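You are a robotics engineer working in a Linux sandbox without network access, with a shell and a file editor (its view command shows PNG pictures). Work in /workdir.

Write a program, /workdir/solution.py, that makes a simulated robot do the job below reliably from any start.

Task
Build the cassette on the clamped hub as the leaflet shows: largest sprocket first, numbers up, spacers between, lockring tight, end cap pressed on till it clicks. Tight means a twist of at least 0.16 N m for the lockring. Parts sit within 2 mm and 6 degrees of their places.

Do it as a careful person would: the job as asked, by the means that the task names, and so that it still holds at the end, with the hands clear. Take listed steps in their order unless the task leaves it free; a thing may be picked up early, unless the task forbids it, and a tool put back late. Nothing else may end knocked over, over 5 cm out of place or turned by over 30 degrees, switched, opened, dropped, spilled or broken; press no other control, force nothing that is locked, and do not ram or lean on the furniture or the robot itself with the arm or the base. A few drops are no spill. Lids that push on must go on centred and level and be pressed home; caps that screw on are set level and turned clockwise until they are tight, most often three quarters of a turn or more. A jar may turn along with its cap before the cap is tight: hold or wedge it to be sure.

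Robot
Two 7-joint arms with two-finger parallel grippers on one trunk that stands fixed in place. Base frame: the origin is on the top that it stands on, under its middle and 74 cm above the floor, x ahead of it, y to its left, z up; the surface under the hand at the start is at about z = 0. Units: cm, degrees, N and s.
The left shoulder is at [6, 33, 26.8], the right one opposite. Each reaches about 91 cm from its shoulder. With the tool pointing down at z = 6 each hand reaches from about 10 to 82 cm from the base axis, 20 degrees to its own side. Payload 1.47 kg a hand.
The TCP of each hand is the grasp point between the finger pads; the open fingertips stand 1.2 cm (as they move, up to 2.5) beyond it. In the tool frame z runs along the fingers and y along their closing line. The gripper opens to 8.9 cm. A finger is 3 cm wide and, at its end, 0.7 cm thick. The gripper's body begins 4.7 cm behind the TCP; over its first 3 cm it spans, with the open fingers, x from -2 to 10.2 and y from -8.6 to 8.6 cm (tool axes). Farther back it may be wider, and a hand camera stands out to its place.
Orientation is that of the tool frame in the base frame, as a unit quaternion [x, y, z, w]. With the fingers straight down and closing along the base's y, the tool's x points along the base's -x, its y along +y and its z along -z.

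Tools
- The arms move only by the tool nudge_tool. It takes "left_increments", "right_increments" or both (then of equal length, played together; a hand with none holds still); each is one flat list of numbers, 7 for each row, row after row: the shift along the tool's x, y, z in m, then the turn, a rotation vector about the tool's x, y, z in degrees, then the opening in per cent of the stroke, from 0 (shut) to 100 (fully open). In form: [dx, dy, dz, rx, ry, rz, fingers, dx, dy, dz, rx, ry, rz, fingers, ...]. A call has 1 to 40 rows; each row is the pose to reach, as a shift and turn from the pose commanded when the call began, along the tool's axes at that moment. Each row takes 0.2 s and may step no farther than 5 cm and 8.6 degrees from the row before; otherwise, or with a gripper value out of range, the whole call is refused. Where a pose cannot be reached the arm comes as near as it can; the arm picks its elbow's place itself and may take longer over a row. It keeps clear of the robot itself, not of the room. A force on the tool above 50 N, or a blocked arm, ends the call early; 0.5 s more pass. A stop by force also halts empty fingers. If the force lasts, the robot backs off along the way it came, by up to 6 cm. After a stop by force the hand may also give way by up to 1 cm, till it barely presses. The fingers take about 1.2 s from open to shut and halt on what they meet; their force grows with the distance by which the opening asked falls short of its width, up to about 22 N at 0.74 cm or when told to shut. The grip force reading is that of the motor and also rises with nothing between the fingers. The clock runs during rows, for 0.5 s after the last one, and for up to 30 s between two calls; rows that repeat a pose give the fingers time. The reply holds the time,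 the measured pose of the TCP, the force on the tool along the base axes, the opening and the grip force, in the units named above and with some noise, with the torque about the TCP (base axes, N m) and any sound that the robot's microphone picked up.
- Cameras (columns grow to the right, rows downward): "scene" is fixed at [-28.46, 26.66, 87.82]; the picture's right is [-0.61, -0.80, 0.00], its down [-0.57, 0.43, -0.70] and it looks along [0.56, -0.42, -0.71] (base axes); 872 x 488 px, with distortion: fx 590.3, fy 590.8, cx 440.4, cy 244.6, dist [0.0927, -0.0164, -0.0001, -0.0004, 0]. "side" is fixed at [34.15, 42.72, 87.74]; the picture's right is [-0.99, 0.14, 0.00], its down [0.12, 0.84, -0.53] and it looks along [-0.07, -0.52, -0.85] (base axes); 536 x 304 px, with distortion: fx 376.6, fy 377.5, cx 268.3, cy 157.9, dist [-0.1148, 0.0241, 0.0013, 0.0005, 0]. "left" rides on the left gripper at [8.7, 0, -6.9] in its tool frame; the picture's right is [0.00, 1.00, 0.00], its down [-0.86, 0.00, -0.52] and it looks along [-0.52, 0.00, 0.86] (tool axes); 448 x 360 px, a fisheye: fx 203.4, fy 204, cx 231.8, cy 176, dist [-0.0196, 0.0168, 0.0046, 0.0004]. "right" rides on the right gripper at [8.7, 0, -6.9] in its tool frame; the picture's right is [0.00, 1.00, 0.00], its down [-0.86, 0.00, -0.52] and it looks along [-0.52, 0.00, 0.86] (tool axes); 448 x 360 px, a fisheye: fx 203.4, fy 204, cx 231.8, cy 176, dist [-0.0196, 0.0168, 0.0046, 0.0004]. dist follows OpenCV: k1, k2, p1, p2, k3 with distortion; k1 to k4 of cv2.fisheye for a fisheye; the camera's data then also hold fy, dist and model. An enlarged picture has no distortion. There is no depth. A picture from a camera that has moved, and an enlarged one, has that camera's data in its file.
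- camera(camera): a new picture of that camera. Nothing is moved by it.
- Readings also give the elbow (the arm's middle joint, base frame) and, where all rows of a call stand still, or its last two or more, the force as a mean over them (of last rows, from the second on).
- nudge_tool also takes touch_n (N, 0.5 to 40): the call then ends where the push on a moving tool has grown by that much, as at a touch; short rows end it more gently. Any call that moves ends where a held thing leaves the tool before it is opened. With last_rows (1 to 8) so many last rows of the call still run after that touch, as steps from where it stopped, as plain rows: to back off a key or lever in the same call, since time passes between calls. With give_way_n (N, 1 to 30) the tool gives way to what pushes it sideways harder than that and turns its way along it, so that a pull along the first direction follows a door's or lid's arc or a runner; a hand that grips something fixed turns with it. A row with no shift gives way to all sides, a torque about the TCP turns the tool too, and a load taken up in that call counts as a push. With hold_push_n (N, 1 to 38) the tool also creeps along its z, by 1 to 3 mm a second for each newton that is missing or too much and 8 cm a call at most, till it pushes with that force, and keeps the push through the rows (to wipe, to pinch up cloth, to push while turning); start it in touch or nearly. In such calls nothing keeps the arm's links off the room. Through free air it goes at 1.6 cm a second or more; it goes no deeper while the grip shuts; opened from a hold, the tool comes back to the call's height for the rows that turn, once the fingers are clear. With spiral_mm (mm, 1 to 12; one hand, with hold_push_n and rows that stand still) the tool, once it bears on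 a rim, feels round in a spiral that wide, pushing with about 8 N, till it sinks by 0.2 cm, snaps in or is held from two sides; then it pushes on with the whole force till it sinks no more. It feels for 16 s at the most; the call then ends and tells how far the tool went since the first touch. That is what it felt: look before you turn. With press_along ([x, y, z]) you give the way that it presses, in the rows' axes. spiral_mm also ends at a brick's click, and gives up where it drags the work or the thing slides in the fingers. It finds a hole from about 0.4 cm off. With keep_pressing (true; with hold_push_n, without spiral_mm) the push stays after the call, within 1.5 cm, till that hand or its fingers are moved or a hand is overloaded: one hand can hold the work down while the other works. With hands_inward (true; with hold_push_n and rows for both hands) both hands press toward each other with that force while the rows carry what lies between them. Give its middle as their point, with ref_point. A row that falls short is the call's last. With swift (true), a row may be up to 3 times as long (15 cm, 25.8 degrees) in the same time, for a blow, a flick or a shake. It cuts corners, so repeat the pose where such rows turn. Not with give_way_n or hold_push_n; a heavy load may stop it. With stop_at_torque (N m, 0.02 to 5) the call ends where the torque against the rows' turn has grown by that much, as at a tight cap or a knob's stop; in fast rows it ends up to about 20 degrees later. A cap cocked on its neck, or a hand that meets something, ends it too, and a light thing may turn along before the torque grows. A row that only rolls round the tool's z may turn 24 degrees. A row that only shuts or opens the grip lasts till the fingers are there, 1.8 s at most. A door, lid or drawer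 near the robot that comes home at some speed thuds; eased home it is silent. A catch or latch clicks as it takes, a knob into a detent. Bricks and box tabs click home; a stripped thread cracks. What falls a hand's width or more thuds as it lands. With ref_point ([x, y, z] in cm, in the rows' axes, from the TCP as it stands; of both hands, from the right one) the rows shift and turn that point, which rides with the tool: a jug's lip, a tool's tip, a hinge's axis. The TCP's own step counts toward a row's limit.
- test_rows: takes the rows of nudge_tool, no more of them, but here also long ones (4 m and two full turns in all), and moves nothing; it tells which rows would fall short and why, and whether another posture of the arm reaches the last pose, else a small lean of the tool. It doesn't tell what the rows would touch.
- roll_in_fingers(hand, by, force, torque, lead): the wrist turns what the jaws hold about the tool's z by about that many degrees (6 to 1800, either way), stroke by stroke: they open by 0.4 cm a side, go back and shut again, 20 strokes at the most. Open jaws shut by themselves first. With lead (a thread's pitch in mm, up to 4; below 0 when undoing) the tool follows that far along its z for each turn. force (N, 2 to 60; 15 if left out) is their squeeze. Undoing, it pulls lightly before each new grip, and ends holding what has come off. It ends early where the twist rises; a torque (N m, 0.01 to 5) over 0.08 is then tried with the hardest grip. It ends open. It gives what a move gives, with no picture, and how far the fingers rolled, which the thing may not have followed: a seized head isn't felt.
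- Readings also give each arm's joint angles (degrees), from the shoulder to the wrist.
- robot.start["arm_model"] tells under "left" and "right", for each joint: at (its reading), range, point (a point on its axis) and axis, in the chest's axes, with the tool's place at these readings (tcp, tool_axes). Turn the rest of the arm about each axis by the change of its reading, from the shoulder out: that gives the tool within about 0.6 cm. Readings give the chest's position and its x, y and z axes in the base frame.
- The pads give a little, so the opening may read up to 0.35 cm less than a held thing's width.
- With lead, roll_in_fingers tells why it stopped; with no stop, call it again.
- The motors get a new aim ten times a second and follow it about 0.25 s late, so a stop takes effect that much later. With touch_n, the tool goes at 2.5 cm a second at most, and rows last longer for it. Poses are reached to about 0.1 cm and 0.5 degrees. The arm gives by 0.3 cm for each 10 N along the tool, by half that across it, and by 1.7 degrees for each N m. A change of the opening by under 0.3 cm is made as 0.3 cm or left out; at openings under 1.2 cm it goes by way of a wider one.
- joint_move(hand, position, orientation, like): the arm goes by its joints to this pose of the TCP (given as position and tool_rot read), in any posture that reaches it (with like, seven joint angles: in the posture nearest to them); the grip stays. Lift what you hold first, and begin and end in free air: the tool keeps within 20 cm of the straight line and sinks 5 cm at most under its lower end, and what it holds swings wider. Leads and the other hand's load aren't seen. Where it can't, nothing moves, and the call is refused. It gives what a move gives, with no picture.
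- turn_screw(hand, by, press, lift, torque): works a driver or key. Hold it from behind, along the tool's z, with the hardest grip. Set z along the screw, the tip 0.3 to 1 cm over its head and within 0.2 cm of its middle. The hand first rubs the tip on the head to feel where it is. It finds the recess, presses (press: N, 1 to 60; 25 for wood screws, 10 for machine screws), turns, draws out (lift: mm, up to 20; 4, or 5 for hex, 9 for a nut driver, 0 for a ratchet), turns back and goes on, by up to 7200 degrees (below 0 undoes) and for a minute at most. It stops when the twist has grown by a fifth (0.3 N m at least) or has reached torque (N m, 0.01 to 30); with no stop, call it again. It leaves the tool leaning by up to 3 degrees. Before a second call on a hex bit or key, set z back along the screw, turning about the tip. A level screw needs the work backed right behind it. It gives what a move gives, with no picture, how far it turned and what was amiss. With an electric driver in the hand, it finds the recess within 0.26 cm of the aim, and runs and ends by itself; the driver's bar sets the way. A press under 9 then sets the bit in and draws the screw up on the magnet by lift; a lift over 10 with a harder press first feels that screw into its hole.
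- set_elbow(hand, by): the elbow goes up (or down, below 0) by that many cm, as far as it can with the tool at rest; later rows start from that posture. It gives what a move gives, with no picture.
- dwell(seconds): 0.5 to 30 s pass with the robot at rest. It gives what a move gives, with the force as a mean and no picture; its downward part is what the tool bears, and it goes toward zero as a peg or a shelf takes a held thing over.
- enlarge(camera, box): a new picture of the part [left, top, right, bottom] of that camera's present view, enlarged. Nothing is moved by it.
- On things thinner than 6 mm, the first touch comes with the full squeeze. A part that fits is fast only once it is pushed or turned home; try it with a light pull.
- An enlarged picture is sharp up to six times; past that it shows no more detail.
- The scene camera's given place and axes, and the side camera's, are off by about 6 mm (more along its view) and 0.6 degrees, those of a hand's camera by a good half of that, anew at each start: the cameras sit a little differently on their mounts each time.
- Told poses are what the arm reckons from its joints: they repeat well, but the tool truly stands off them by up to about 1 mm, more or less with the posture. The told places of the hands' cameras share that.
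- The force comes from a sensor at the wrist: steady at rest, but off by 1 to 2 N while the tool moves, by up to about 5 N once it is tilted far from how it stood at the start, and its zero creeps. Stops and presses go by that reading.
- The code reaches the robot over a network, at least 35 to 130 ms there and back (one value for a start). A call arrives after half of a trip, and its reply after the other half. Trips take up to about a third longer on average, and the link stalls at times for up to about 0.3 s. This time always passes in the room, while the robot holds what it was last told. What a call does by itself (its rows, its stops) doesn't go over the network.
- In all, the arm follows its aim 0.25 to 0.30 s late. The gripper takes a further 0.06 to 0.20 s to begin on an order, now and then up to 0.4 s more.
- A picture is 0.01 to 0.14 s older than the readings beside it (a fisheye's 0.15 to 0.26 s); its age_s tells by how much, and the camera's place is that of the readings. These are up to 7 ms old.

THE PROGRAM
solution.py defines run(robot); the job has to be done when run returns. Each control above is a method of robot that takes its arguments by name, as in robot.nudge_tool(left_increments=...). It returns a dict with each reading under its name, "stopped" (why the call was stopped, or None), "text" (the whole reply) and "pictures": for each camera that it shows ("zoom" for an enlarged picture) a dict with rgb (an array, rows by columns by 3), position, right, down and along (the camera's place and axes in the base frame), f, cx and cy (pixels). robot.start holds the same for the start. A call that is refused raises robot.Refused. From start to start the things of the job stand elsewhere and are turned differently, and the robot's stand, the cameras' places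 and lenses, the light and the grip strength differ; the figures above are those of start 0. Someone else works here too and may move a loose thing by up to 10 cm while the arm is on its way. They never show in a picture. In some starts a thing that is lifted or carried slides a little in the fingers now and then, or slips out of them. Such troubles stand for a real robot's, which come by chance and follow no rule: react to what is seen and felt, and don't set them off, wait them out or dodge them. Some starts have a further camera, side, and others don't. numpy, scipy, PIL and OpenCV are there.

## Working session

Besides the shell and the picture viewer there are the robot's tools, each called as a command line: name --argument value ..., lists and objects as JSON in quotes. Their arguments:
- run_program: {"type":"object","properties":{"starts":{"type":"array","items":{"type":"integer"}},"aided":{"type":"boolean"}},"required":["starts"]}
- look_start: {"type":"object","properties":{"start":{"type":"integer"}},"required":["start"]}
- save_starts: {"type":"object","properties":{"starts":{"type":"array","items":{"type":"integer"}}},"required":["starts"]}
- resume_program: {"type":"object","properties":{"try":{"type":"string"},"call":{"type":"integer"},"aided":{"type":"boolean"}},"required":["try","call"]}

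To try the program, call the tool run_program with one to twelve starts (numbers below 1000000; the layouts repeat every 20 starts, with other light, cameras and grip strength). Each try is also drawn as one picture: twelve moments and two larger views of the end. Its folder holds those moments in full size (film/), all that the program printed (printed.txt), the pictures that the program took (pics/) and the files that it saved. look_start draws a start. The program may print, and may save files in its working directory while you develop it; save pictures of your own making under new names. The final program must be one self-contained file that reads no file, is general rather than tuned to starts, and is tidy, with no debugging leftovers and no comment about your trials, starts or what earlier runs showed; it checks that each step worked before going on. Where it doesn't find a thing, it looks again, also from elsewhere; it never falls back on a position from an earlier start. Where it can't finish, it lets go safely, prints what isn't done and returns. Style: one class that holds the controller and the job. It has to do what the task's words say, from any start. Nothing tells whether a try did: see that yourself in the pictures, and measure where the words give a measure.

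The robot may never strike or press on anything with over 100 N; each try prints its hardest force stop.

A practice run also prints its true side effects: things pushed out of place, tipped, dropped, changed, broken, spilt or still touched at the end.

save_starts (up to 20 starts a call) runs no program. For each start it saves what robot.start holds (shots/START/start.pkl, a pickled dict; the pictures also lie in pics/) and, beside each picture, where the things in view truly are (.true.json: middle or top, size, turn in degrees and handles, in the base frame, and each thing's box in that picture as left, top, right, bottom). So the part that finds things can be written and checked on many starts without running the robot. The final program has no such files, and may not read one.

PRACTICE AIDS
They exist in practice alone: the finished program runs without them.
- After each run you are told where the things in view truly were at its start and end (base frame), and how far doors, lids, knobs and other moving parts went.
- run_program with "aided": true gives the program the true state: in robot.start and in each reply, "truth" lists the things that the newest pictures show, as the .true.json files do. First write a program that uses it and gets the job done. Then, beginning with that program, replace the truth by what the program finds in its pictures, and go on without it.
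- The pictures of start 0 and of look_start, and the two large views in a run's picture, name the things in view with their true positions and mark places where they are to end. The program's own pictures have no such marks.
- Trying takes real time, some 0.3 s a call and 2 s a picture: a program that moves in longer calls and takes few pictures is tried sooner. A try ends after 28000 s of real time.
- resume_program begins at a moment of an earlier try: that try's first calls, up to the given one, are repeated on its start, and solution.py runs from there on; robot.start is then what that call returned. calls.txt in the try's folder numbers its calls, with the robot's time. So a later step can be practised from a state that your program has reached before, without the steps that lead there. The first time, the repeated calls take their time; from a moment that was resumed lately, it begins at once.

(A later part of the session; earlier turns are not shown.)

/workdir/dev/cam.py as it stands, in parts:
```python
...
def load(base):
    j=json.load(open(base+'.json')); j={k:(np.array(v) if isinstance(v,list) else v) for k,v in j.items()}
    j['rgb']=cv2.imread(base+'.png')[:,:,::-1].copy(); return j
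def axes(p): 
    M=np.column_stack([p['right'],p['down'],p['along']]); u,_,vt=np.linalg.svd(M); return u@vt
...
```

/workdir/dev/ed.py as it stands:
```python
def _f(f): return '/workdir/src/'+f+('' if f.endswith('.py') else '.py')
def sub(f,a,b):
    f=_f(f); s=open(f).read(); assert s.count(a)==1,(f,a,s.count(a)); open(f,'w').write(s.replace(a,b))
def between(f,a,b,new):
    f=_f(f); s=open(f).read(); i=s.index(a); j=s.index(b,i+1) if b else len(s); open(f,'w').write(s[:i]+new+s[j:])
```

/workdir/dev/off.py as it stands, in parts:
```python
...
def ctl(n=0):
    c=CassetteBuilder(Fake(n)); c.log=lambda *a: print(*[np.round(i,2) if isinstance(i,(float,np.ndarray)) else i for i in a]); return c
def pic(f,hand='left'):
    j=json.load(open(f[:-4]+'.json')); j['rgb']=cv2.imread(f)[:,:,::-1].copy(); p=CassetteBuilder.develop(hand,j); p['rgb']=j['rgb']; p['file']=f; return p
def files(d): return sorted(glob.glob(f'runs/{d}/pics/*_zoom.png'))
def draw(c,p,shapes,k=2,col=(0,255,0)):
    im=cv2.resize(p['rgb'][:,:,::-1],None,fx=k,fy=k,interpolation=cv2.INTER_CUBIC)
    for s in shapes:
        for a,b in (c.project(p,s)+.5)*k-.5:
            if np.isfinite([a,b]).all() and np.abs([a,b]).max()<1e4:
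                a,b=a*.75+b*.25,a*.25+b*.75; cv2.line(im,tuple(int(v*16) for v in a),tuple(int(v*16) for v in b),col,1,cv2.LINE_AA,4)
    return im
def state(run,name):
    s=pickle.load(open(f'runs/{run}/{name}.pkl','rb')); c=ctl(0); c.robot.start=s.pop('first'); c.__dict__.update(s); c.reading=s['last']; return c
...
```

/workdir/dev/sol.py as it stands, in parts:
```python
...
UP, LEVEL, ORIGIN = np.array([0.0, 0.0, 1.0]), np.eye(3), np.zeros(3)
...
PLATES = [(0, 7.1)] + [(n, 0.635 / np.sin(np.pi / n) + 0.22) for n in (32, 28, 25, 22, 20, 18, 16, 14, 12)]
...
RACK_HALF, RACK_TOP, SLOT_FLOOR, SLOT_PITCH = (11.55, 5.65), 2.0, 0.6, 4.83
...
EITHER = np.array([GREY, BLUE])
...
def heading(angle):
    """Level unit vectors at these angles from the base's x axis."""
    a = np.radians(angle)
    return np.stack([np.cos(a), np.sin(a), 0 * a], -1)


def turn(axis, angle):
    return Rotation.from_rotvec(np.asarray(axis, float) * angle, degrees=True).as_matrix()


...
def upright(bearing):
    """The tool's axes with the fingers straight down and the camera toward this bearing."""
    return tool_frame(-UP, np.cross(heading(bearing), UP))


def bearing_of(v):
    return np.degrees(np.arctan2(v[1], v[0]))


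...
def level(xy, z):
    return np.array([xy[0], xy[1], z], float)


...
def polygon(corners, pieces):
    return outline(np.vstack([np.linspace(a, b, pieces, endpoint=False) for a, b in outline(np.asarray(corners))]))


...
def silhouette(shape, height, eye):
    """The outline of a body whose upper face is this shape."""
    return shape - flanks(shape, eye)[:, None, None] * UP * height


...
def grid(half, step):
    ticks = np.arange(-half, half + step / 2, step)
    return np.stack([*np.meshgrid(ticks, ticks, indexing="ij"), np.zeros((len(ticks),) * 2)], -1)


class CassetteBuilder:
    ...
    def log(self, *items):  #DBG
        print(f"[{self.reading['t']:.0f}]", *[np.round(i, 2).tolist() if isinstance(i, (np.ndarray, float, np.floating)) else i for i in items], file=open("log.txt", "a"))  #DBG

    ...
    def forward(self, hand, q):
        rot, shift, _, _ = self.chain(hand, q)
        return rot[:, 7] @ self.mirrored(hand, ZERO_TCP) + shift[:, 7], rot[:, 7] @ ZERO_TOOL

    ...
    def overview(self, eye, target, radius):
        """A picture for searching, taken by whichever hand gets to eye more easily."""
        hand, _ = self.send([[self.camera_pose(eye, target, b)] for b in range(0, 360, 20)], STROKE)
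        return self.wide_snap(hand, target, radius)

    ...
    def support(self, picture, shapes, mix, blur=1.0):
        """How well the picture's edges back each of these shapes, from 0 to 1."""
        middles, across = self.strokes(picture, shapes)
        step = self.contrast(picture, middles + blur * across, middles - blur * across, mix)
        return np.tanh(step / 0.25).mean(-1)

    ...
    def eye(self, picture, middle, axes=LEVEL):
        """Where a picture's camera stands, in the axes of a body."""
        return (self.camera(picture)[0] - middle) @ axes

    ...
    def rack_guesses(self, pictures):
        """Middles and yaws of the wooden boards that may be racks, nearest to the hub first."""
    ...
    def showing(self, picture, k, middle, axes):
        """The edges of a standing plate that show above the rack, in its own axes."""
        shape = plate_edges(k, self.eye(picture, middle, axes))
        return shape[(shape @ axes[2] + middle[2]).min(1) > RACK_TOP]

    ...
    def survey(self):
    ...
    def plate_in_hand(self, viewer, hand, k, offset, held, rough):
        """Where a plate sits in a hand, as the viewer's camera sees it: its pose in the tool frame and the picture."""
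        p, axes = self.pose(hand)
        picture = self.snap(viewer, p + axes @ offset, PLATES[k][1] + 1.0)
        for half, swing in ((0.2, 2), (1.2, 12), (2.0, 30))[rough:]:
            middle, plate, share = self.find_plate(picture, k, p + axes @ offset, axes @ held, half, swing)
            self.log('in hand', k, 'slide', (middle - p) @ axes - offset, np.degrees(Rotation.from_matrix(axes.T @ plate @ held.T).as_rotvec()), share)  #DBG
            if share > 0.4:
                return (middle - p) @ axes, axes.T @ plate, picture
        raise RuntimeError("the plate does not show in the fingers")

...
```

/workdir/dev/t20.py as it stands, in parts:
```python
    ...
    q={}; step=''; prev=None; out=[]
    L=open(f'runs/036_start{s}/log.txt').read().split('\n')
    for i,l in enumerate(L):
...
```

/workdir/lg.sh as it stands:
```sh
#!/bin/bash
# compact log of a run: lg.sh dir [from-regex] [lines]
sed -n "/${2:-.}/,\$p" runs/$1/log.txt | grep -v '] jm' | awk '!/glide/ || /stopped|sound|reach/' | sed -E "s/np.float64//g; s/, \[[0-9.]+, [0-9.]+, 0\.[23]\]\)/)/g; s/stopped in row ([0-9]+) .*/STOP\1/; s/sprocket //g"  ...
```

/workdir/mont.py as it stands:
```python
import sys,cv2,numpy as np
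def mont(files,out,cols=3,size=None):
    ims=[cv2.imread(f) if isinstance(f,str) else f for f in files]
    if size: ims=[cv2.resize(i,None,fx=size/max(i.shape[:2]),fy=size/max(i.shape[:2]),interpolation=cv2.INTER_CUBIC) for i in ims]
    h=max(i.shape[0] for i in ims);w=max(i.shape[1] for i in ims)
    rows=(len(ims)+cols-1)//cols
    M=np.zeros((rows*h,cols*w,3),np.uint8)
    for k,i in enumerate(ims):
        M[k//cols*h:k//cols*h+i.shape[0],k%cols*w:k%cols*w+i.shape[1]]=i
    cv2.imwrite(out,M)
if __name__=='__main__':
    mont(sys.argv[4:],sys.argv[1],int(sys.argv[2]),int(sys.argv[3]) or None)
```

```bash
cd /workdir; python3 - <<'E'
import sys; sys.path.insert(0,'dev')
from off import *
import re
rows=[]
for s in (201,202,205,206,207,209,210,211,214,215,216):
    R=pickle.load(open(f'runs/037_start{s}/rec.pkl','rb')); c=state(f'037_start{s}','a')
    T=open(f'runs/037_start{s}/log.txt').read(); T=T[T.index('take spacer'):]
    parts=T.split('in hand spacer')[1:]
    for r,part in zip(R,parts):
        th=[float(x) for x in re.findall(r"thread \[[^\]]*, ([^\],]*)\]",part)]
        if not r['ok']: print(s,'FAIL',th); continue
        p,ax=r['true']; fl=upright(bearing_of(ax[:,0])); f=lambda v:(level(v,0)@fl)[:2]
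        hole=p+ax@r['offset']
        pre=r['pre'][0]+r['pre'][1]@r['offset']; aim=r['aim'][0]+r['aim'][1]@r['offset']
        rows.append(np.r_[f(hole-r['axis_hi']),f(hole-r['axis_lo']),f(hole-c.axis[r['hand']]),r['axis_lo'][2],f(hole-pre),f(pre-aim)])
        print(s,r['hand'][0],'lo',f(hole-r['axis_lo']),'cal',f(hole-c.axis[r['hand']]),'z %.2f'%r['axis_lo'][2],'miss',f(hole-pre),'servo',f(pre-aim),'tilt %.0f'%np.degrees(ax[2,0]),th[:2])
rows=np.array(rows); np.set_printoptions(precision=3); print(rows.mean(0),rows.std(0),sep='\n'); print(np.corrcoef(rows[:,2],rows[:,6])[0,1], np.polyfit(rows[:,6],rows[:,2],1))
E
```

```text
201 l lo [-0.1   0.02] cal [-0.01  0.04] z 0.07 miss [-0.08 -0.02] servo [0.04 0.04] tilt -0 [-0.0, -0.0]
201 l lo [-0.16 -0.02] cal [-0.07 -0.03] z 0.06 miss [-0.06 -0.04] servo [-0.05  0.02] tilt 0 [0.55, -1.61]
201 l lo [-0.11 -0.01] cal [-0.02 -0.02] z 0.05 miss [-0.08 -0.03] servo [0.04 0.01] tilt 8 [-0.01, -0.01]
202 l lo [-0.16 -0.  ] cal [-0.09 -0.08] z 0.07 miss [-0.08 -0.04] servo [-0.02  0.04] tilt -0 [1.22, -1.43]
202 l lo [-0.16 -0.03] cal [-0.05 -0.08] z 0.08 miss [-0.09 -0.01] servo [-0.01 -0.02] tilt 3 [1.24, -1.34]
202 l lo [-0.07 -0.06] cal [-0.02  0.  ] z 0.11 miss [ 0.02 -0.06] servo [-0.03 -0.  ] tilt 10 [1.19, -1.18]
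205 l lo [-0.1   0.01] cal [ 0.02 -0.01] z 0.08 miss [-0.07 -0.03] servo [0.03 0.04] tilt 0 [0.02, 0.02]
205 l lo [-0.15 -0.06] cal [-0.07 -0.03] z 0.06 miss [-0.07 -0.11] servo [-0.02  0.06] tilt 2 [0.66, -1.48]
205 l lo [-0.09  0.  ] cal [-0.04 -0.01] z 0.09 miss [-0.01  0.04] servo [-0.02 -0.04] tilt 10 [-0.0, -0.0]
206 l lo [-0.11 -0.03] cal [-0.04 -0.05] z 0.11 miss [-0.09 -0.08] servo [0.04 0.05] tilt 5 [-0.02, -0.02]
206 l lo [-0.05  0.01] cal [ 0.03 -0.01] z 0.03 miss [ 0.01 -0.02] servo [-0.    0.03] tilt 5 [0.02, 0.02]
206 l lo [-0.14 -0.02] cal [-0.05 -0.06] z 0.10 miss [-0.11 -0.08] servo [0.03 0.06] tilt 5 [1.2, -0.69]
207 l lo [-0.13 -0.01] cal [-0.06 -0.06] z 0.09 miss [-0.07 -0.06] servo [-0.    0.04] tilt 0 [0.01, 0.01]
207 l lo [-0.12  0.04] cal [-0.05 -0.  ] z 0.10 miss [-0.1   0.03] servo [0.04 0.01] tilt 0 [0.04, 0.04]
207 l lo [-0.12 -0.05] cal [-0.08 -0.05] z 0.12 miss [-0.03 -0.08] servo [-0.03  0.03] tilt 0 [1.23, -1.49]
209 l lo [-0.16  0.01] cal [-0.05 -0.03] z 0.06 miss [-0.12  0.01] servo [0.02 0.  ] tilt 0 [1.22, -1.5]
209 l lo [-0.07 -0.02] cal [ 0.03 -0.05] z 0.10 miss [-0.03 -0.11] servo [0.02 0.09] tilt 0 [0.04, 0.04]
209 l lo [-0.13 -0.05] cal [-0.07 -0.04] z -0.01 miss [-0.02 -0.1 ] servo [-0.05  0.05] tilt -0 [0.02, 0.02]
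210 l lo [-0.09 -0.  ] cal [-0.07 -0.01] z 0.04 miss [-0.07  0.03] servo [ 0.03 -0.03] tilt 0 [0.04, 0.04]
210 l lo [-0.08  0.01] cal [-0.03 -0.02] z -0.01 miss [-0.01 -0.  ] servo [-0.02  0.01] tilt 0 [-0.01, -0.01]
210 l lo [-0.16  0.  ] cal [-0.07 -0.  ] z 0.06 miss [-0.08  0.01] servo [-0.02 -0.01] tilt 0 [1.21, -1.16]
211 r lo [-0.1  -0.06] cal [-0.05 -0.04] z 0.04 miss [-0.04 -0.06] servo [-0.01  0.  ] tilt 0 [-0.01, -0.01]
211 r lo [-0.12  0.01] cal [-0.07 -0.03] z 0.06 miss [-0.1   0.04] servo [ 0.04 -0.03] tilt 0 [-0.01, -0.01]
211 r lo [-0.14 -0.06] cal [-0.06 -0.04] z 0.09 miss [-0.1  -0.04] servo [ 0.01 -0.02] tilt 1 [0.02, 0.02]
214 l lo [-0.18 -0.03] cal [-0.03 -0.02] z 0.16 miss [-0.13 -0.03] servo [ 0.01 -0.01] tilt 0 [0.75, -1.49]
214 l lo [-0.08  0.01] cal [0.01 0.01] z 0.13 miss [-0.03  0.01] servo [0.01 0.  ] tilt 9 [0.05, 0.05]
214 l lo [-0.1   0.02] cal [0.01 0.03] z 0.16 miss [-0.03  0.07] servo [-0.01 -0.05] tilt 9 [-0.06, -0.06]
215 l lo [-0.11 -0.08] cal [-0.03 -0.09] z 0.09 miss [-0.05 -0.08] servo [-0.  0.] tilt -0 [1.35, -1.5]
215 l lo [-0.07 -0.01] cal [-0.01 -0.01] z 0.00 miss [-0.04  0.02] servo [ 0.03 -0.04] tilt 0 [-0.01, -0.01]
215 l lo [-0.13 -0.03] cal [-0.05 -0.04] z 0.10 miss [-0.1  -0.09] servo [0.03 0.06] tilt 1 [1.18, -1.57]
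216 l lo [-0.16 -0.03] cal [-0.05 -0.02] z 0.09 miss [-0.07 -0.06] servo [-0.03  0.03] tilt -0 [0.01, 0.01]
216 l lo [-0.09 -0.03] cal [-0.04 -0.03] z 0.07 miss [-0.01 -0.08] servo [-0.02  0.05] tilt -0 [0.03, 0.03]
216 l lo [-0.07  0.01] cal [-0.03 -0.03] z 0.07 miss [-0.02  0.02] servo [ 0.01 -0.01] tilt -0 [0.02, 0.02]
[-0.104 -0.016 -0.115 -0.017 -0.039 -0.027  0.076 -0.059 -0.031  0.003  0.015]
[0.034 0.029 0.033 0.028 0.032 0.028 0.039 0.038 0.048 0.026 0.034]
-0.17514901245790435 [-0.147 -0.104]
```

```bash
cd /workdir; python3 - <<'E'
import sys; sys.path.insert(0,'dev')
from off import *
import re
A=[]
for f in glob.glob('runs/036_start2*/log.txt'):
    L=open(f).read().split('\n')
    for i,l in enumerate(L):
        if '] stack' in l and 'glide' in L[i+1] and 'glide' in L[i+2] and 'thread' in L[i+3]:
            e=[eval(re.search(r"err (\[[^\]]*\])",L[i+j]).group(1)) for j in (1,2)]
            A.append(e[0][:2]+e[1][:2]+['spacer' in L[i-1], e[1][2]])
A=np.array(A); 
for sp in (1,0):
    a=A[A[:,4]==sp]; x=a[:,:2].ravel(); y=a[:,2:4].ravel(); print(len(a),x.std(),y.std(),np.corrcoef(x,y)[0,1])
rows=[]
for s in (201,202,205,206,207,209,210,211,214,215,216):
    R=pickle.load(open(f'runs/037_start{s}/rec.pkl','rb')); c=state(f'037_start{s}','a')
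    for r in R:
        p,ax=r['true']; fl=upright(bearing_of(ax[:,0])); f=lambda v:(level(v,0)@fl)[:2]; hole=p+ax@r['offset']
        rows.append(f(hole-(r['axis_hi']+c.axis[r['hand']])/2))
np.set_printoptions(precision=3); print(np.mean(rows,0),np.std(rows,0))
# stack bias along tool x by number of plates
import collections; D=collections.defaultdict(list)
c=ctl(0)
for f in glob.glob('runs/036_start2*/log.txt'):
    q={}
    for l in open(f):
        m=re.match(r'\[\d+\] jm (\w+) \[.*?\] (\[.*?\])',l)
        if m: q[m[1]]=eval(m[2]); hand=m[1]
        m=re.match(r'\[\d+\] glide (\w+)',l)
        if m: hand=m[1]
        if 'STEP' in l: step=l.split('STEP ')[1][:8].strip()
        if '] stack' in l:
            st=np.array(eval(re.findall(r'\[[^\]]*\]',l)[1])); ax=c.forward(hand,q[hand])[1][0]; fl=upright(bearing_of(ax[:,0])); D[step].append([*(st@fl)[:2],st[2]])
for k in sorted(D): print(k,len(D[k]),np.mean(D[k],0),np.std(D[k],0))
E
```

```text
71 0.03468629784343832 0.043274805463905906 0.30321775728179884
39 0.049580919587213605 0.04265051469421897 0.33940274552314403
[-0.071 -0.022] [0.03  0.025]
12-tooth 10 [ 0.026 -0.032  0.03 ] [0.036 0.033 0.053]
14-tooth 12 [ 0.033 -0.016  0.064] [0.032 0.031 0.061]
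16-tooth 15 [0.026 0.012 0.044] [0.044 0.047 0.03 ]
18-tooth 18 [ 0.027 -0.002  0.031] [0.033 0.049 0.035]
end cap 5 [ 0.085 -0.048  0.02 ] [0.063 0.046 0.058]
lockring 10 [ 0.028 -0.024 -0.041] [0.028 0.027 0.041]
spacer 1 9 [ 0.04  -0.027  0.05 ] [0.022 0.022 0.045]
spacer 2 9 [ 0.065 -0.025  0.083] [0.03  0.038 0.024]
spacer 3 13 [ 0.05  -0.009  0.048] [0.044 0.034 0.057]
spacer 4 12 [ 0.063 -0.008  0.057] [0.034 0.035 0.036]
spacer 5 8 [ 0.035 -0.021  0.044] [0.026 0.027 0.039]
spacer 6 7 [ 0.038 -0.037  0.034] [0.047 0.024 0.074]
spacer 7 7 [ 0.058 -0.046  0.016] [0.027 0.023 0.039]
spacer 8 6 [ 0.072 -0.032  0.007] [0.051 0.028 0.058]
```

```bash
cd /workdir; python3 - <<'E'
import sys; sys.path.insert(0,'dev')
from off import *
F=files('037_start201')[-2:]+files('037_start209')[-2:-1]; G=files('037_start211'); print(len(G)); F+=G[-13:]
mont('v/a.png',4,400,F) if False else os.system('python3 mont.py v/a.png 4 400 '+' '.join(F))
E
```

```text
48
```

View /workdir/v/a.png

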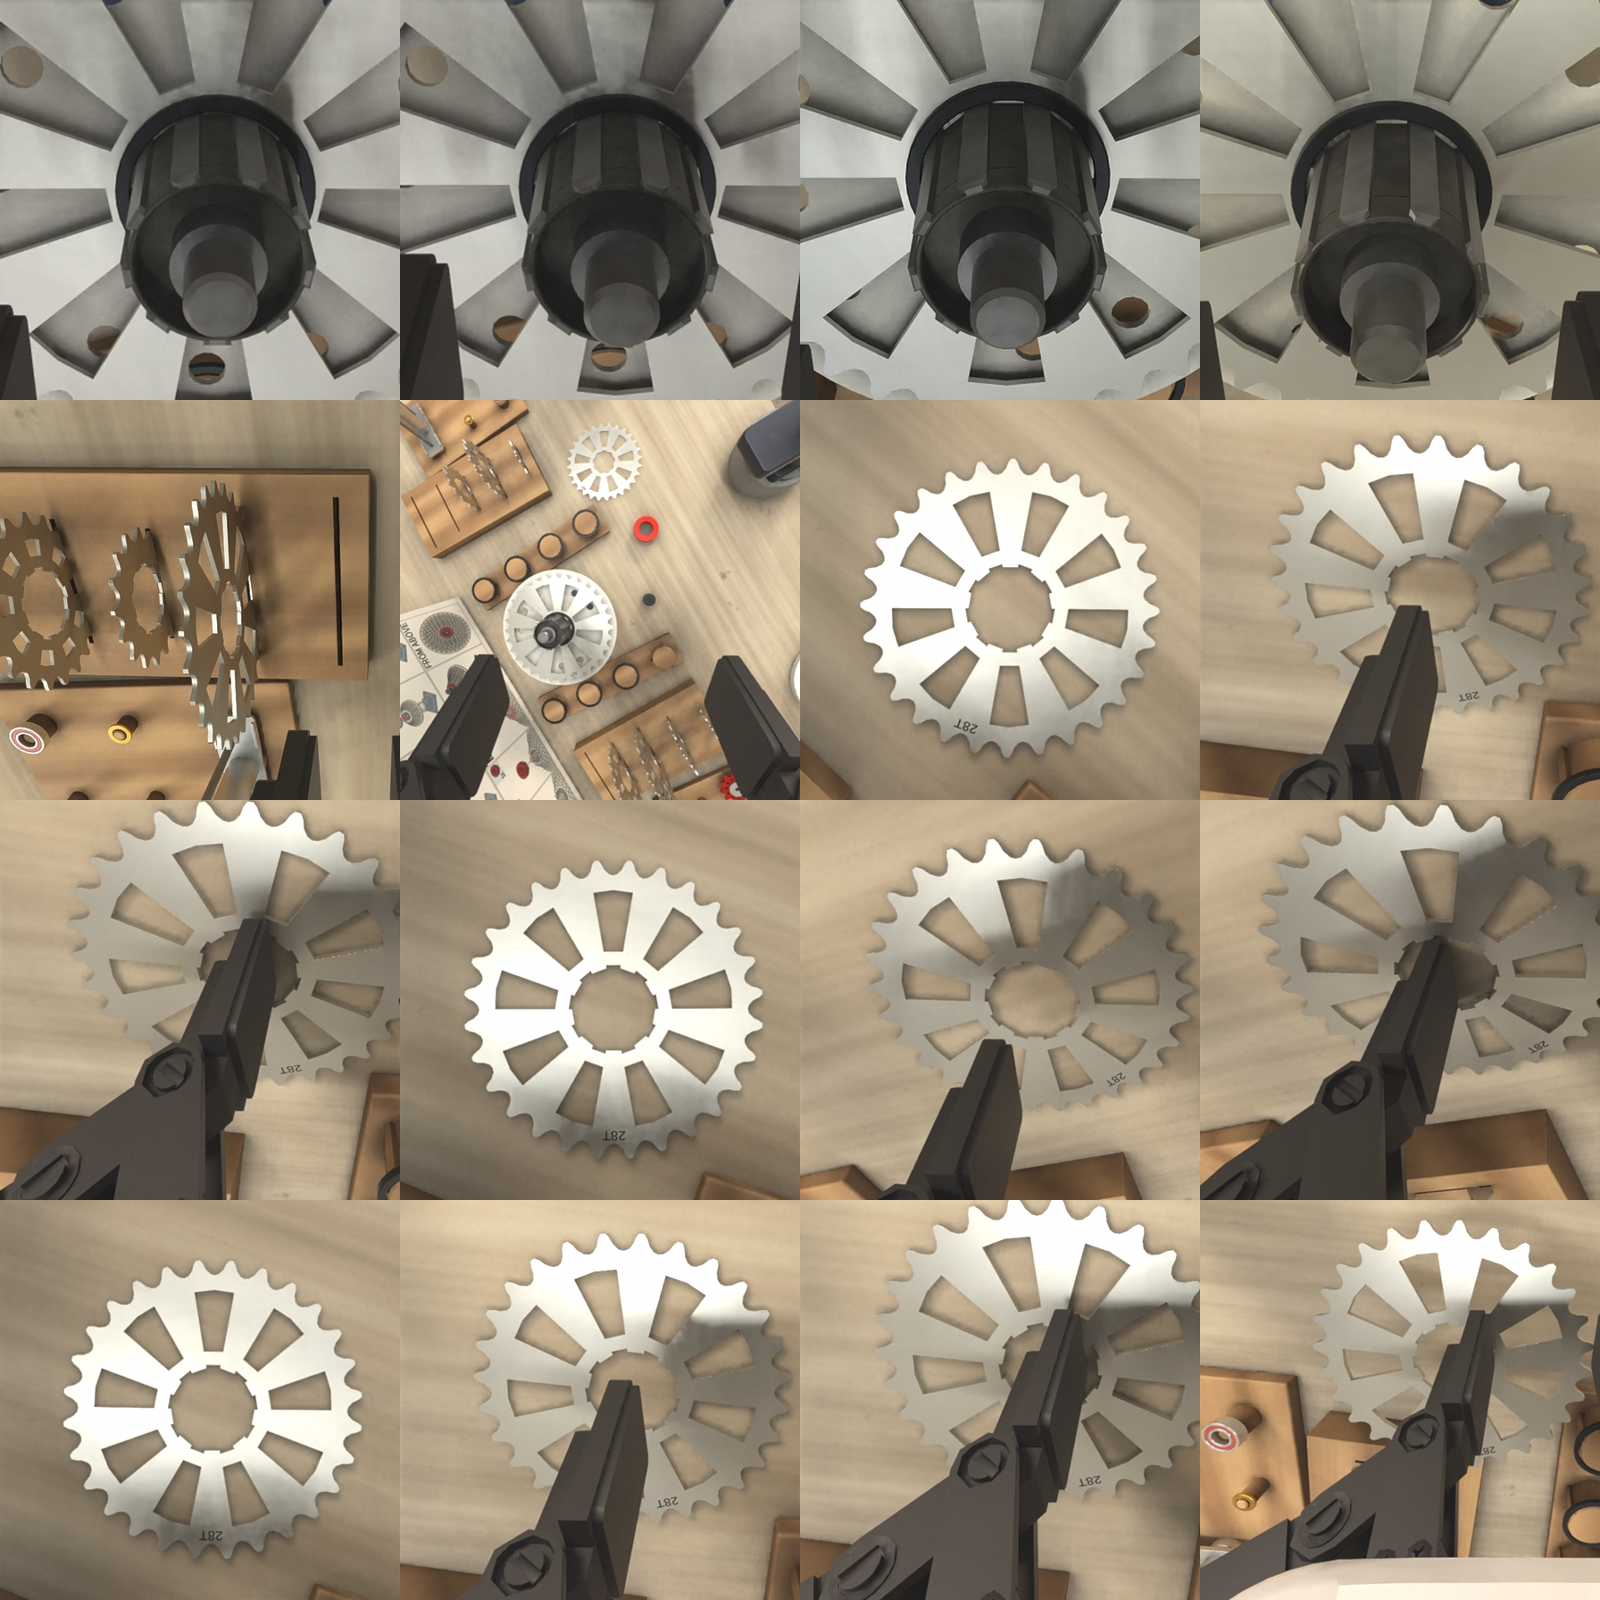

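```bash
cd /workdir; cat >> dev/off.py <<'E'

def at(d,t,n=1):
    """zoom pictures of a run taken at about time t"""
    T=[float(l.split()[1]) for l in open(f'runs/{d}/calls.txt') if 'enlarge' in l]; F=files(d)
    return [f for f,x in zip(F,T) if t-1.0<x<t+1.0]
E
python3 - <<'E'
import sys; sys.path.insert(0,'dev')
from off import *
import re
F=[]
for s in (200,207,209,211):
    L=open(f'runs/036_start{s}/log.txt').read().split('\n')
    for i,l in enumerate(L):
        if 'does not show in the fingers' in l:
            print(s,*[x[:130] for x in L[i-3:i] if 'in hand' in x],sep='\n   '); F+=at(f'036_start{s}',int(l[1:l.index(']')]))[-1:]
F+=at('037_start212',60)+at('037_start212',47)
print(F); os.system('python3 mont.py v/a.png 4 400 '+' '.join(F))
E
```

```text
200
   [619] in hand 6 slide [0.09, -0.02, -1.3] [-1.81, 2.31, -0.16] 0.13
   [619] in hand 6 slide [0.14, 0.04, -1.57] [2.43, -16.57, 0.51] 0.11
207
   [847] in hand 8 slide [-0.01, 0.05, -0.02] [0.02, 0.12, -0.27] 0.4
   [847] in hand 8 slide [-0.02, 0.03, -0.03] [0.0, 0.13, -0.31] 0.38
   [847] in hand 8 slide [-0.03, -0.01, -0.06] [0.53, -25.39, -0.58] 0.3
207
   [1004] in hand 9 slide [0.03, 0.03, -0.2] [-0.5, 0.55, 1.05] 0.38
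   [1004] in hand 9 slide [0.05, 0.09, -0.24] [-0.02, -0.08, -0.07] 0.39
209
   [884] in hand 9 slide [0.0, -0.02, -0.01] [-0.09, 0.08, -0.26] 0.39
   [884] in hand 9 slide [0.0, -0.02, -0.0] [-0.08, 0.1, -0.23] 0.39
   [884] in hand 9 slide [0.0, -0.02, -0.01] [-0.11, 0.06, -0.29] 0.39
211
   [784] in hand 8 slide [-0.0, -0.01, 0.03] [0.35, -0.1, 0.19] 0.39
   [784] in hand 8 slide [-0.01, -0.03, 0.01] [0.28, 0.09, -0.08] 0.36
   [784] in hand 8 slide [0.01, -0.02, 0.02] [-0.0, -25.66, -0.27] 0.27
211
   [829] in hand 8 slide [-0.2, -0.08, 0.08] [-0.26, -0.11, -0.0] 0.4
   [829] in hand 8 slide [-0.2, -0.1, 0.07] [-0.31, -0.12, -0.0] 0.39
['runs/036_start200/pics/505_zoom.png', 'runs/036_start207/pics/671_zoom.png', 'runs/036_start207/pics/787_zoom.png', 'runs/036_start209/pics/740_zoom.png', 'runs/036_start211/pics/645_zoom.png', 'runs/036_start211/pics/677_zoom.png', 'runs/037_start212/pics/066_zoom.png', 'runs/037_start212/pics/053_zoom.png']
```

View /workdir/v/a.png

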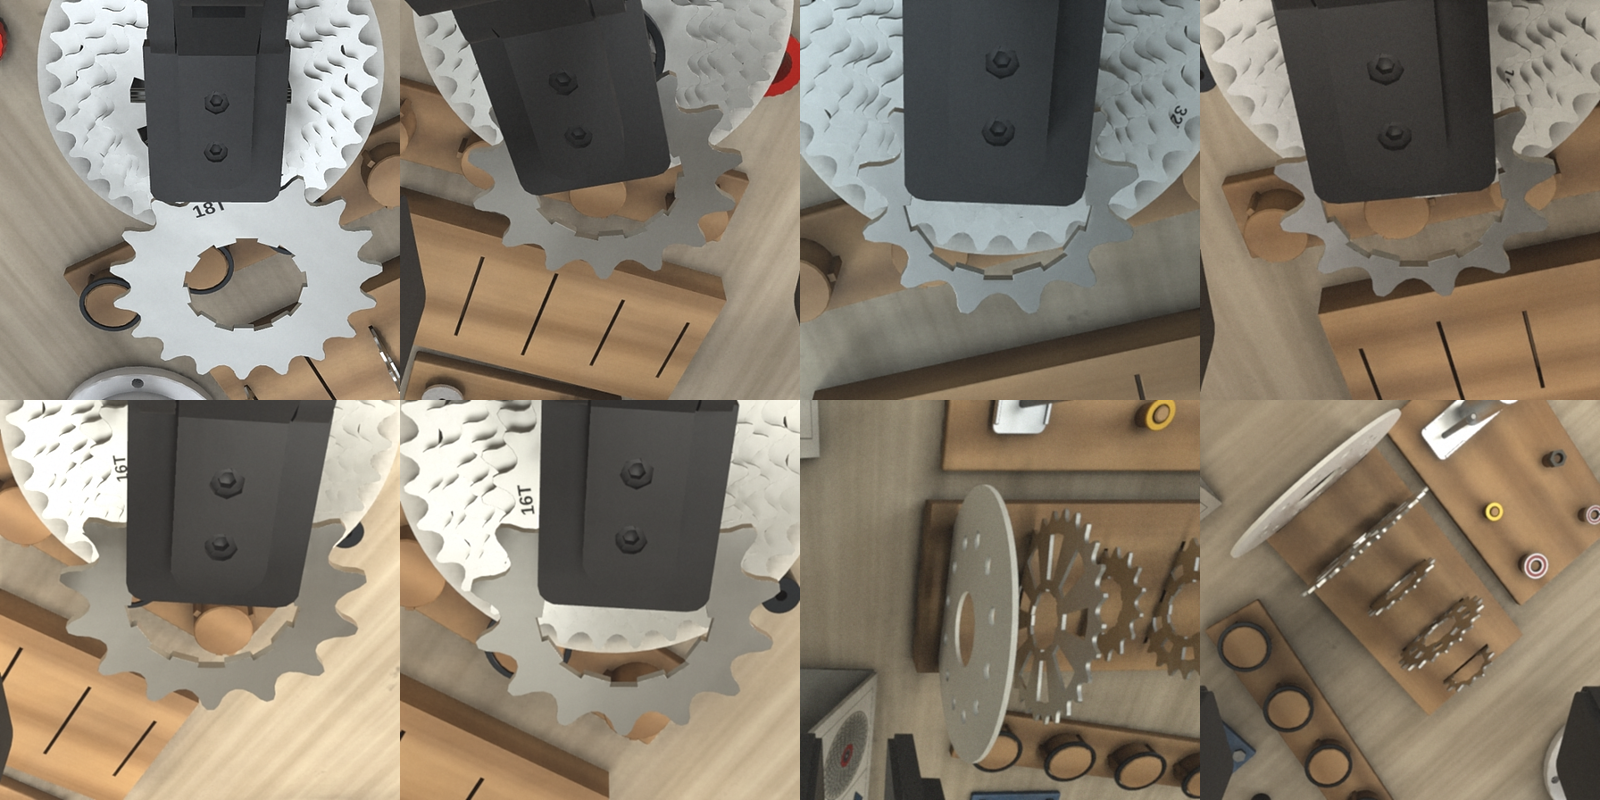

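```bash
cd /workdir; grep "racked\|] rack\|standing [89]" runs/036_start203/log.txt | cut -c1-250 | head -14; grep -h racked runs/03[67]_start2*/log.txt | sed -E 's/(\.[0-9][0-9])[0-9]+/\1/g' | cut -d' ' -f3- | sort | uniq | head -30;  ./lg.sh 036_start200 "STEP 12" 14 200; python3 - <<'E'
import sys; sys.path.insert(0,'dev')
from off import *
F=files('036_start203')[11:15]; os.system('python3 mont.py v/a.png 4 400 '+' '.join(F))
E
```

```text
[39] rack [25.07, 20.82, 2.0] 0.04 0.45
[46] rack [25.72, 20.78, 2.0] 0.0 0.48
[51] rack [25.83, -28.91, 2.0] 2.82 0.55
[55] rack [28.33, -28.79, 2.0] 2.84 0.52
[55] racked [9, 6, 3, 4, 1, 8, 5, 7, 2, 0] [1.409999966621399, 1.1699999570846558, 1.3300000429153442, 1.3600000143051147, 1.2999999523162842, 1.090000033378601, 1.159999966621399, 1.090000033378601, 1.0399999618530273, 0.9800000190734863]
[830] standing 8 [18.48, -29.07, 3.71] [0.04, 0.21, 0.04] [-0.02, -0.15, -1.29] [4.89, -47.86, 88.48] 0.37
[854] rack [25.21, 20.81, 2.0] -0.06 0.47
[859] rack [25.8, 20.98, 2.0] 0.09 0.5
[863] rack [27.83, -28.76, 2.0] 3.14 0.55
[870] rack [28.48, -28.75, 2.0] 3.09 0.61
[870] racked [9, 8] [1.4800000190734863, 1.4700000286102295]
[879] standing 8 [38.32, -27.83, 3.64] [0.43, 0.41, -0.03] [0.3, -0.9, 3.69] [2.62, -49.58, 28.74] 0.15
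[900] rack [25.21, 20.79, 2.0] 0.08 0.48
[904] rack [25.84, 20.97, 2.0] 0.12 0.5
[1, 3, 6, 2, 9, 5, 7, 8, 4] [0.82, 1.05, 1.02, 0.80, 1.34, 1.07, 1.30, 1.37, 1.37]
[6, 1, 3, 4, 9, 5, 7, 2, 8] [0.98, 0.99, 0.99, 1.02, 1.51, 1.26, 1.41, 1.45, 1.47]
[8, 0, 3, 4, 1, 9, 5, 7, 2, 6] [1.37, 0.91, 1.40, 1.47, 1.44, 1.61, 1.44, 1.46, 1.46, 1.41]
[8, 1, 3, 6, 9, 5, 7, 2, 4] [1.28, 1.09, 1.20, 1.37, 1.52, 1.26, 1.42, 1.45, 1.37]
[8, 1, 3, 6, 9, 5, 7, 2, 4] [1.29, 1.10, 1.20, 1.39, 1.51, 1.27, 1.41, 1.49, 1.37]
[8, 1, 3, 6, 9, 5, 7, 2, 4] [1.29, 1.10, 1.21, 1.39, 1.53, 1.28, 1.41, 1.48, 1.37]
[8, 6, 3, 4, 1, 9, 5, 7, 2, 0] [1.30, 1.16, 1.32, 1.41, 1.30, 1.55, 1.42, 1.55, 1.41, 1.25]
[8, 6, 3, 4, 1, 9, 5, 7, 2, 0] [1.32, 1.16, 1.34, 1.42, 1.33, 1.53, 1.40, 1.55, 1.45, 1.23]
[8, 6, 3, 4, 1, 9, 5, 7, 2, 0] [1.32, 1.23, 1.37, 1.47, 1.38, 1.62, 1.5, 1.55, 1.44, 1.24]
[8, 6, 3, 4, 1, 9, 5, 7, 2, 0] [1.32, 1.24, 1.35, 1.42, 1.37, 1.62, 1.46, 1.60, 1.47, 1.27]
[8, 6, 3, 4, 1, 9, 5, 7, 2, 0] [1.33, 1.14, 1.30, 1.42, 1.35, 1.63, 1.50, 1.55, 1.47, 1.24]
[8, 6, 3, 4, 1, 9, 5, 7, 2, 0] [1.33, 1.21, 1.33, 1.44, 1.37, 1.63, 1.45, 1.53, 1.42, 1.28]
[8, 6, 3, 4, 1, 9, 5, 7, 2, 0] [1.33, 1.24, 1.37, 1.49, 1.41, 1.64, 1.49, 1.54, 1.42, 1.29]
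[8, 6, 3, 4, 1, 9, 5, 7, 2, 0] [1.34, 1.19, 1.37, 1.48, 1.41, 1.5, 1.29, 1.38, 1.37, 1.20]
[8, 6, 3, 4, 1, 9, 5, 7, 2, 0] [1.34, 1.20, 1.34, 1.44, 1.34, 1.61, 1.45, 1.51, 1.45, 1.22]
[8, 6, 3, 4, 1, 9, 5, 7, 2, 0] [1.34, 1.23, 1.32, 1.42, 1.37, 1.38, 1.24, 1.11, 1.09, 0.89]
[8, 6, 3, 4, 1, 9, 5, 7, 2, 0] [1.34, 1.23, 1.40, 1.46, 1.42, 1.62, 1.44, 1.47, 1.45, 1.09]
[8, 6, 3, 4, 1, 9, 5, 7, 2, 0] [1.35, 1.17, 1.32, 1.44, 1.35, 1.63, 1.50, 1.55, 1.47, 1.22]
[8, 6, 3, 4, 1, 9, 5, 7, 2, 0] [1.35, 1.23, 1.41, 1.46, 1.41, 1.61, 1.44, 1.45, 1.45, 1.10]
[8, 6, 3, 4, 1, 9, 5, 7, 2, 0] [1.35, 1.24, 1.37, 1.49, 1.39, 1.62, 1.5, 1.54, 1.44, 1.26]
[8, 6, 3, 4, 1, 9, 5, 7, 2, 0] [1.36, 1.22, 1.35, 1.41, 1.37, 1.62, 1.47, 1.52, 1.44, 1.29]
[8, 6, 3, 4, 1, 9, 5, 7, 2, 0] [1.36, 1.24, 1.38, 1.46, 1.45, 1.61, 1.44, 1.46, 1.45, 1.09]
[8, 6, 3, 4, 1, 9, 5, 7, 2, 0] [1.36, 1.25, 1.37, 1.46, 1.42, 1.52, 1.34, 1.39, 1.35, 1.25]
[8, 6, 3, 4, 1, 9, 5, 7, 2, 0] [1.37, 1.22, 1.35, 1.42, 1.37, 1.51, 1.27, 1.33, 1.36, 1.25]
[8, 6, 3, 4, 1, 9, 5, 7, 2, 0] [1.39, 1.25, 1.40, 1.48, 1.39, 1.62, 1.51, 1.57, 1.48, 1.23]
[8, 6, 3, 4, 1, 9, 5, 7, 2, 0] [1.39, 1.27, 1.40, 1.47, 1.46, 1.63, 1.53, 1.60, 1.48, 1.30]
[8, 6, 3, 4, 1, 9, 5, 7, 2, 0] [1.39, 1.27, 1.42, 1.48, 1.45, 1.52, 1.33, 1.44, 1.40, 1.35]
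[8, 6, 3, 4, 1, 9, 5, 7, 2, 0] [1.40, 1.32, 1.42, 1.48, 1.42, 1.51, 1.36, 1.42, 1.41, 1.20]
[8, 6, 3, 4, 1, 9, 5, 7, 2, 0] [1.59, 1.55, 1.59, 1.57, 1.51, 1.63, 1.53, 1.60, 1.52, 1.37]
[8, 6, 3, 4, 1, 9, 5, 7, 2, 0] [1.60, 1.53, 1.57, 1.57, 1.53, 1.62, 1.55, 1.61, 1.53, 1.37]
[912] STEP 12-tooth sprocket
[912] send {'left': 9999, 'right': 9999}
[918] send {'left': 9999, 'right': 55}
[925] station fails right [89.38, -68.65, -89.73, 141.92, -38.66, 107.1, -130.23] 144.23
[931] station fails right [85.83, 95.21, -93.09, 139.49, 44.99, 121.5, 110.8] 209.3
[938] station fails right [-4.36, -22.36, 2.15, 159.56, -0.59, 77.76, -2.12] 249.35
[939] station fails right [-34.79, -26.42, 33.49, 159.35, 9.56, 78.76, -13.3] 257.28
[941] station fails right [22.95, -24.63, -25.93, 159.36, -9.16, 78.68, 7.32] 265.32
[945] station fails right [89.76, -78.0, -88.8, 140.96, -41.64, 112.78, -124.25] 142.87
[952] station fails right [87.41, 59.69, -89.37, 143.15, 33.76, 100.01, 133.7] 146.84
[955] station fails right [86.48, 85.97, -91.81, 140.51, 42.81, 115.46, 116.68] 151.01
[962] station fails right [89.0, -45.33, -91.26, 144.1, -28.88, 94.77, -145.9] 162.51
[967] station fails right [75.31, -95.57, -71.34, 156.77, -47.83, 118.67, 62.77] 185.59
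[973] TROUBLE 12-tooth neither arm can get to its work
```

```bash
cd /workdir; python3 - <<'E'
import sys; sys.path.insert(0,'dev')
from off import *
c=state('036_start203','left20')
F=[at('036_start203',t)[-1] for t in (39,46,51,55)]; ims=[]
L=[l for l in open('runs/036_start203/log.txt') if '] rack [' in l][:4]
import re
for f,l in zip(F,L):
    p=pic(f,'left'); m=np.array(eval(re.findall(r'\[[^\]]*\]',l)[1])); yaw=float(l.split()[-2]); ax=turn(UP,yaw)
    corners = np.array([(1, -1, 0), (1, 1, 0), (-1, 1, 0), (-1, -1, 0)]) * (*RACK_HALF, 0)
    shape = silhouette(polygon(corners, 16), RACK_TOP, c.eye(p, m, ax))@ax.T+m
    ims.append(cv2.resize(draw(c,p,[shape],2),(700,700)))
cv2.imwrite('v/a.png',np.vstack([np.hstack(ims[:2]),np.hstack(ims[2:])]))
E
```

```text
(no output)
```

View /workdir/v/a.png

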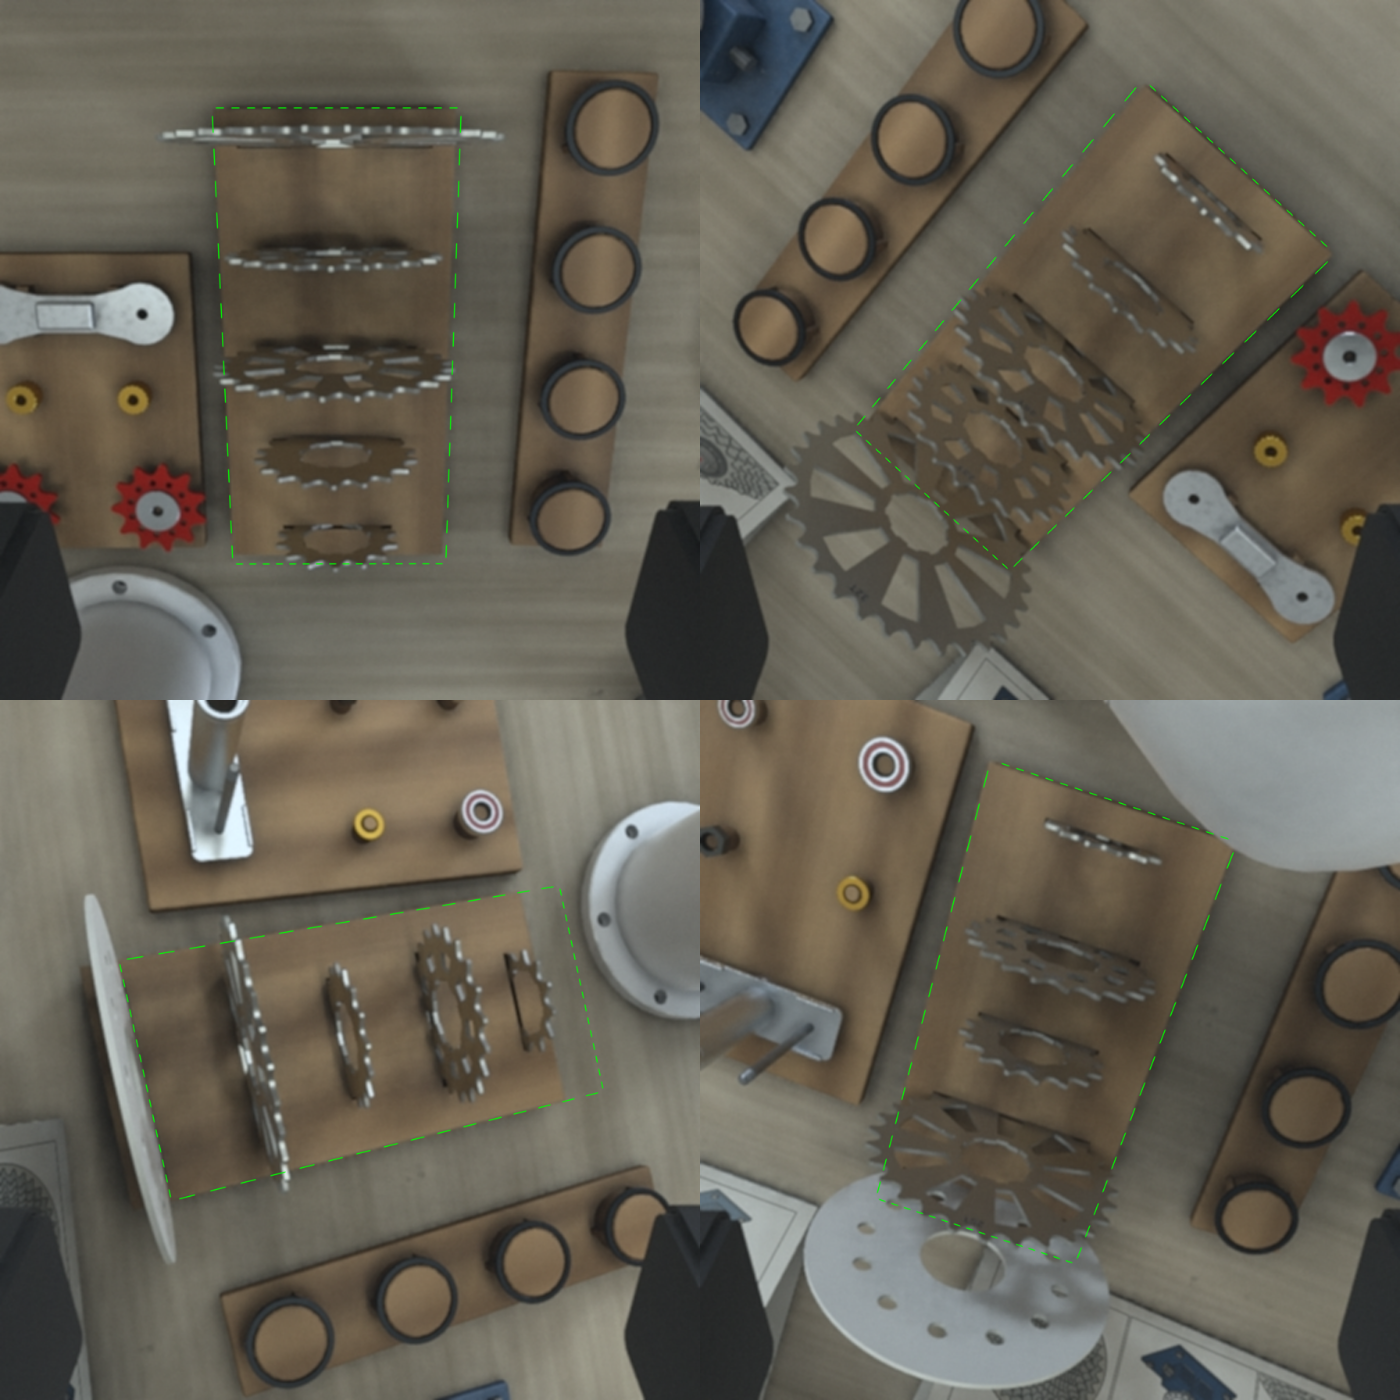

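```bash
cd /workdir; grep -h "] standing" runs/03[67]_start2*/log.txt | awk '{print ($3==0?"g":"s"), int($NF*10)/10}' | sort | uniq -c | tr '\n' ';'; echo; cat > dev/t40.py <<'E'
from off import *
import re
from multiprocessing import Pool
def one(d):
    c=state(d,'left20'); c.log=lambda *a:None; c.stacked={}
    L=open(f'runs/{d}/log.txt').read().split('\n'); hand=None; V=[]
    for l in L:
        m=re.match(r'\[\d+\] glide (\w+)',l)
        if m: hand=m[1]
        if '] rack [' in l: V.append((pic(at(d,int(l[1:l.index(']')]))[-1],hand),np.array(eval(re.findall(r'\[[^\]]*\]',l)[1])),float(l.split()[-2])))
        if 'racked' in l: break
    t=time.time(); wanted=list(range(10)); S=[]; X=[]
    for a,b in (V[:2],V[2:4]):
        stands,score=c.rack_contents([a[0],b[0]],a[1]+[0.5,0,0],round(a[2]/3)*3,wanted); S+=list(score); X.append(stands[2][0][0]+.35-b[1][0])
    S=np.array(S); r,col=linear_sum_assignment(S,maximize=True); best=S[r,col].sum(); alt=[]
    for i in range(10):
        T=S.copy(); T[i,col[i]]=-9; a,b=linear_sum_assignment(T,maximize=True); alt.append(best-T[a,b].sum())
    return d,col.tolist()==[8,6,3,4,1,9,5,7,2,0],round(min(alt),2),np.round(X,2).tolist(),round(time.time()-t,1)
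D=[d[5:] for d in sorted(glob.glob('runs/03[367]_start*')) if os.path.exists(d+'/left20.pkl')]
with Pool(8) as p:
    for r in p.map(one,D): print(*r)
E
cd dev; python3 - <<'E'
from ed import *
between('p8_survey',"    def find_racked(","    def survey(",'''    def rack_contents(self, pictures, middle, yaw, wanted):
        """A rack's slots, and for each one how much the pictures speak for each of the wanted plates."""
        spots = grid(0.4, 0.1).reshape(-1, 1, 1, 3)

        def evidence(k, foot, axes):
            p = foot - axes[:, 0] * PLATES[k][1]
            return sum(self.support(picture, self.showing(picture, k, p, axes)[::2] @ axes.T + p + spots, EITHER).max()
                       ** 0.5 for picture in pictures)

        readings = [self.slots(picture, middle, yaw) for picture in pictures]
        return max(((slots, np.array([[evidence(k, *slot) for k in wanted] for slot in slots])) for slots in readings),
                   key=lambda reading: reading[1].max(1).sum())

    def find_racked(self, wide):
        """Finds the racks in wide pictures, then looks at each from two sides to tell which plate stands where."""
        wanted = [k for k in range(len(PLATES)) if k not in self.stacked]
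        slots, scores = [], []
        guesses = [(p, yaw) for p, yaw in self.rack_guesses(wide) if np.linalg.norm(p - self.hub) > 15]
        for side in (1, -1):
            for middle, yaw in [(p, yaw) for p, yaw in guesses if (p - self.hub)[1] * side > 0][:1]:
                eyes = [level(middle + heading(yaw) * ahead, 38) for ahead in (9, -13)]
                pictures = [self.overview(eye, middle + 2 * UP, 15) for eye in eyes]
                stands, score = self.rack_contents(pictures, middle, yaw, wanted)
                slots += stands
                scores += list(score)
        rows, columns = linear_sum_assignment(np.reshape(scores, (-1, len(wanted))), maximize=True)
        self.racked = {wanted[c]: (slots[r][0] - slots[r][1][:, 0] * PLATES[wanted[c]][1], slots[r][1])
                       for r, c in zip(rows, columns)}
        self.log('racked', [wanted[c] for c in columns], np.array([scores[r][c] for r, c in zip(rows, columns)], float))  #DBG

''')
E
nproc; OMP_NUM_THREADS=1 python3 t40.py
```

```text
      6 g 0.1;      2 g 0.2;      1 g 0.3;      6 g 0.4;     14 g 0.5;      9 g 0.6;      5 s 0;      9 s 0.1;      5 s 0.2;      1 s 0.3;      1 s 0.6;     50 s 0.7;     45 s 0.8;
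2
033_start101 True 0.32 [-0.01, 0.0] 8.1
033_start104 True 0.21 [-0.0, 0.0] 8.4
036_start200 True 0.28 [-0.01, 0.01] 8.3
036_start201 True 0.31 [0.01, -0.09] 8.0
036_start202 True 0.27 [-0.01, 5.59] 8.4
036_start203 True 0.24 [0.0, 0.0] 7.7
036_start204 True 0.33 [0.0, 0.0] 8.3
036_start205 True 0.34 [-0.0, 0.0] 8.4
036_start206 True 0.3 [0.01, -0.0] 6.1
036_start207 True 0.36 [-0.0, -0.12] 6.0
036_start208 True 0.31 [0.02, -0.0] 6.0
036_start209 True 0.38 [0.0, 0.0] 5.9
036_start210 True 0.31 [-0.0, -0.0] 5.8
036_start211 True 0.35 [0.0, -0.0] 5.7
```

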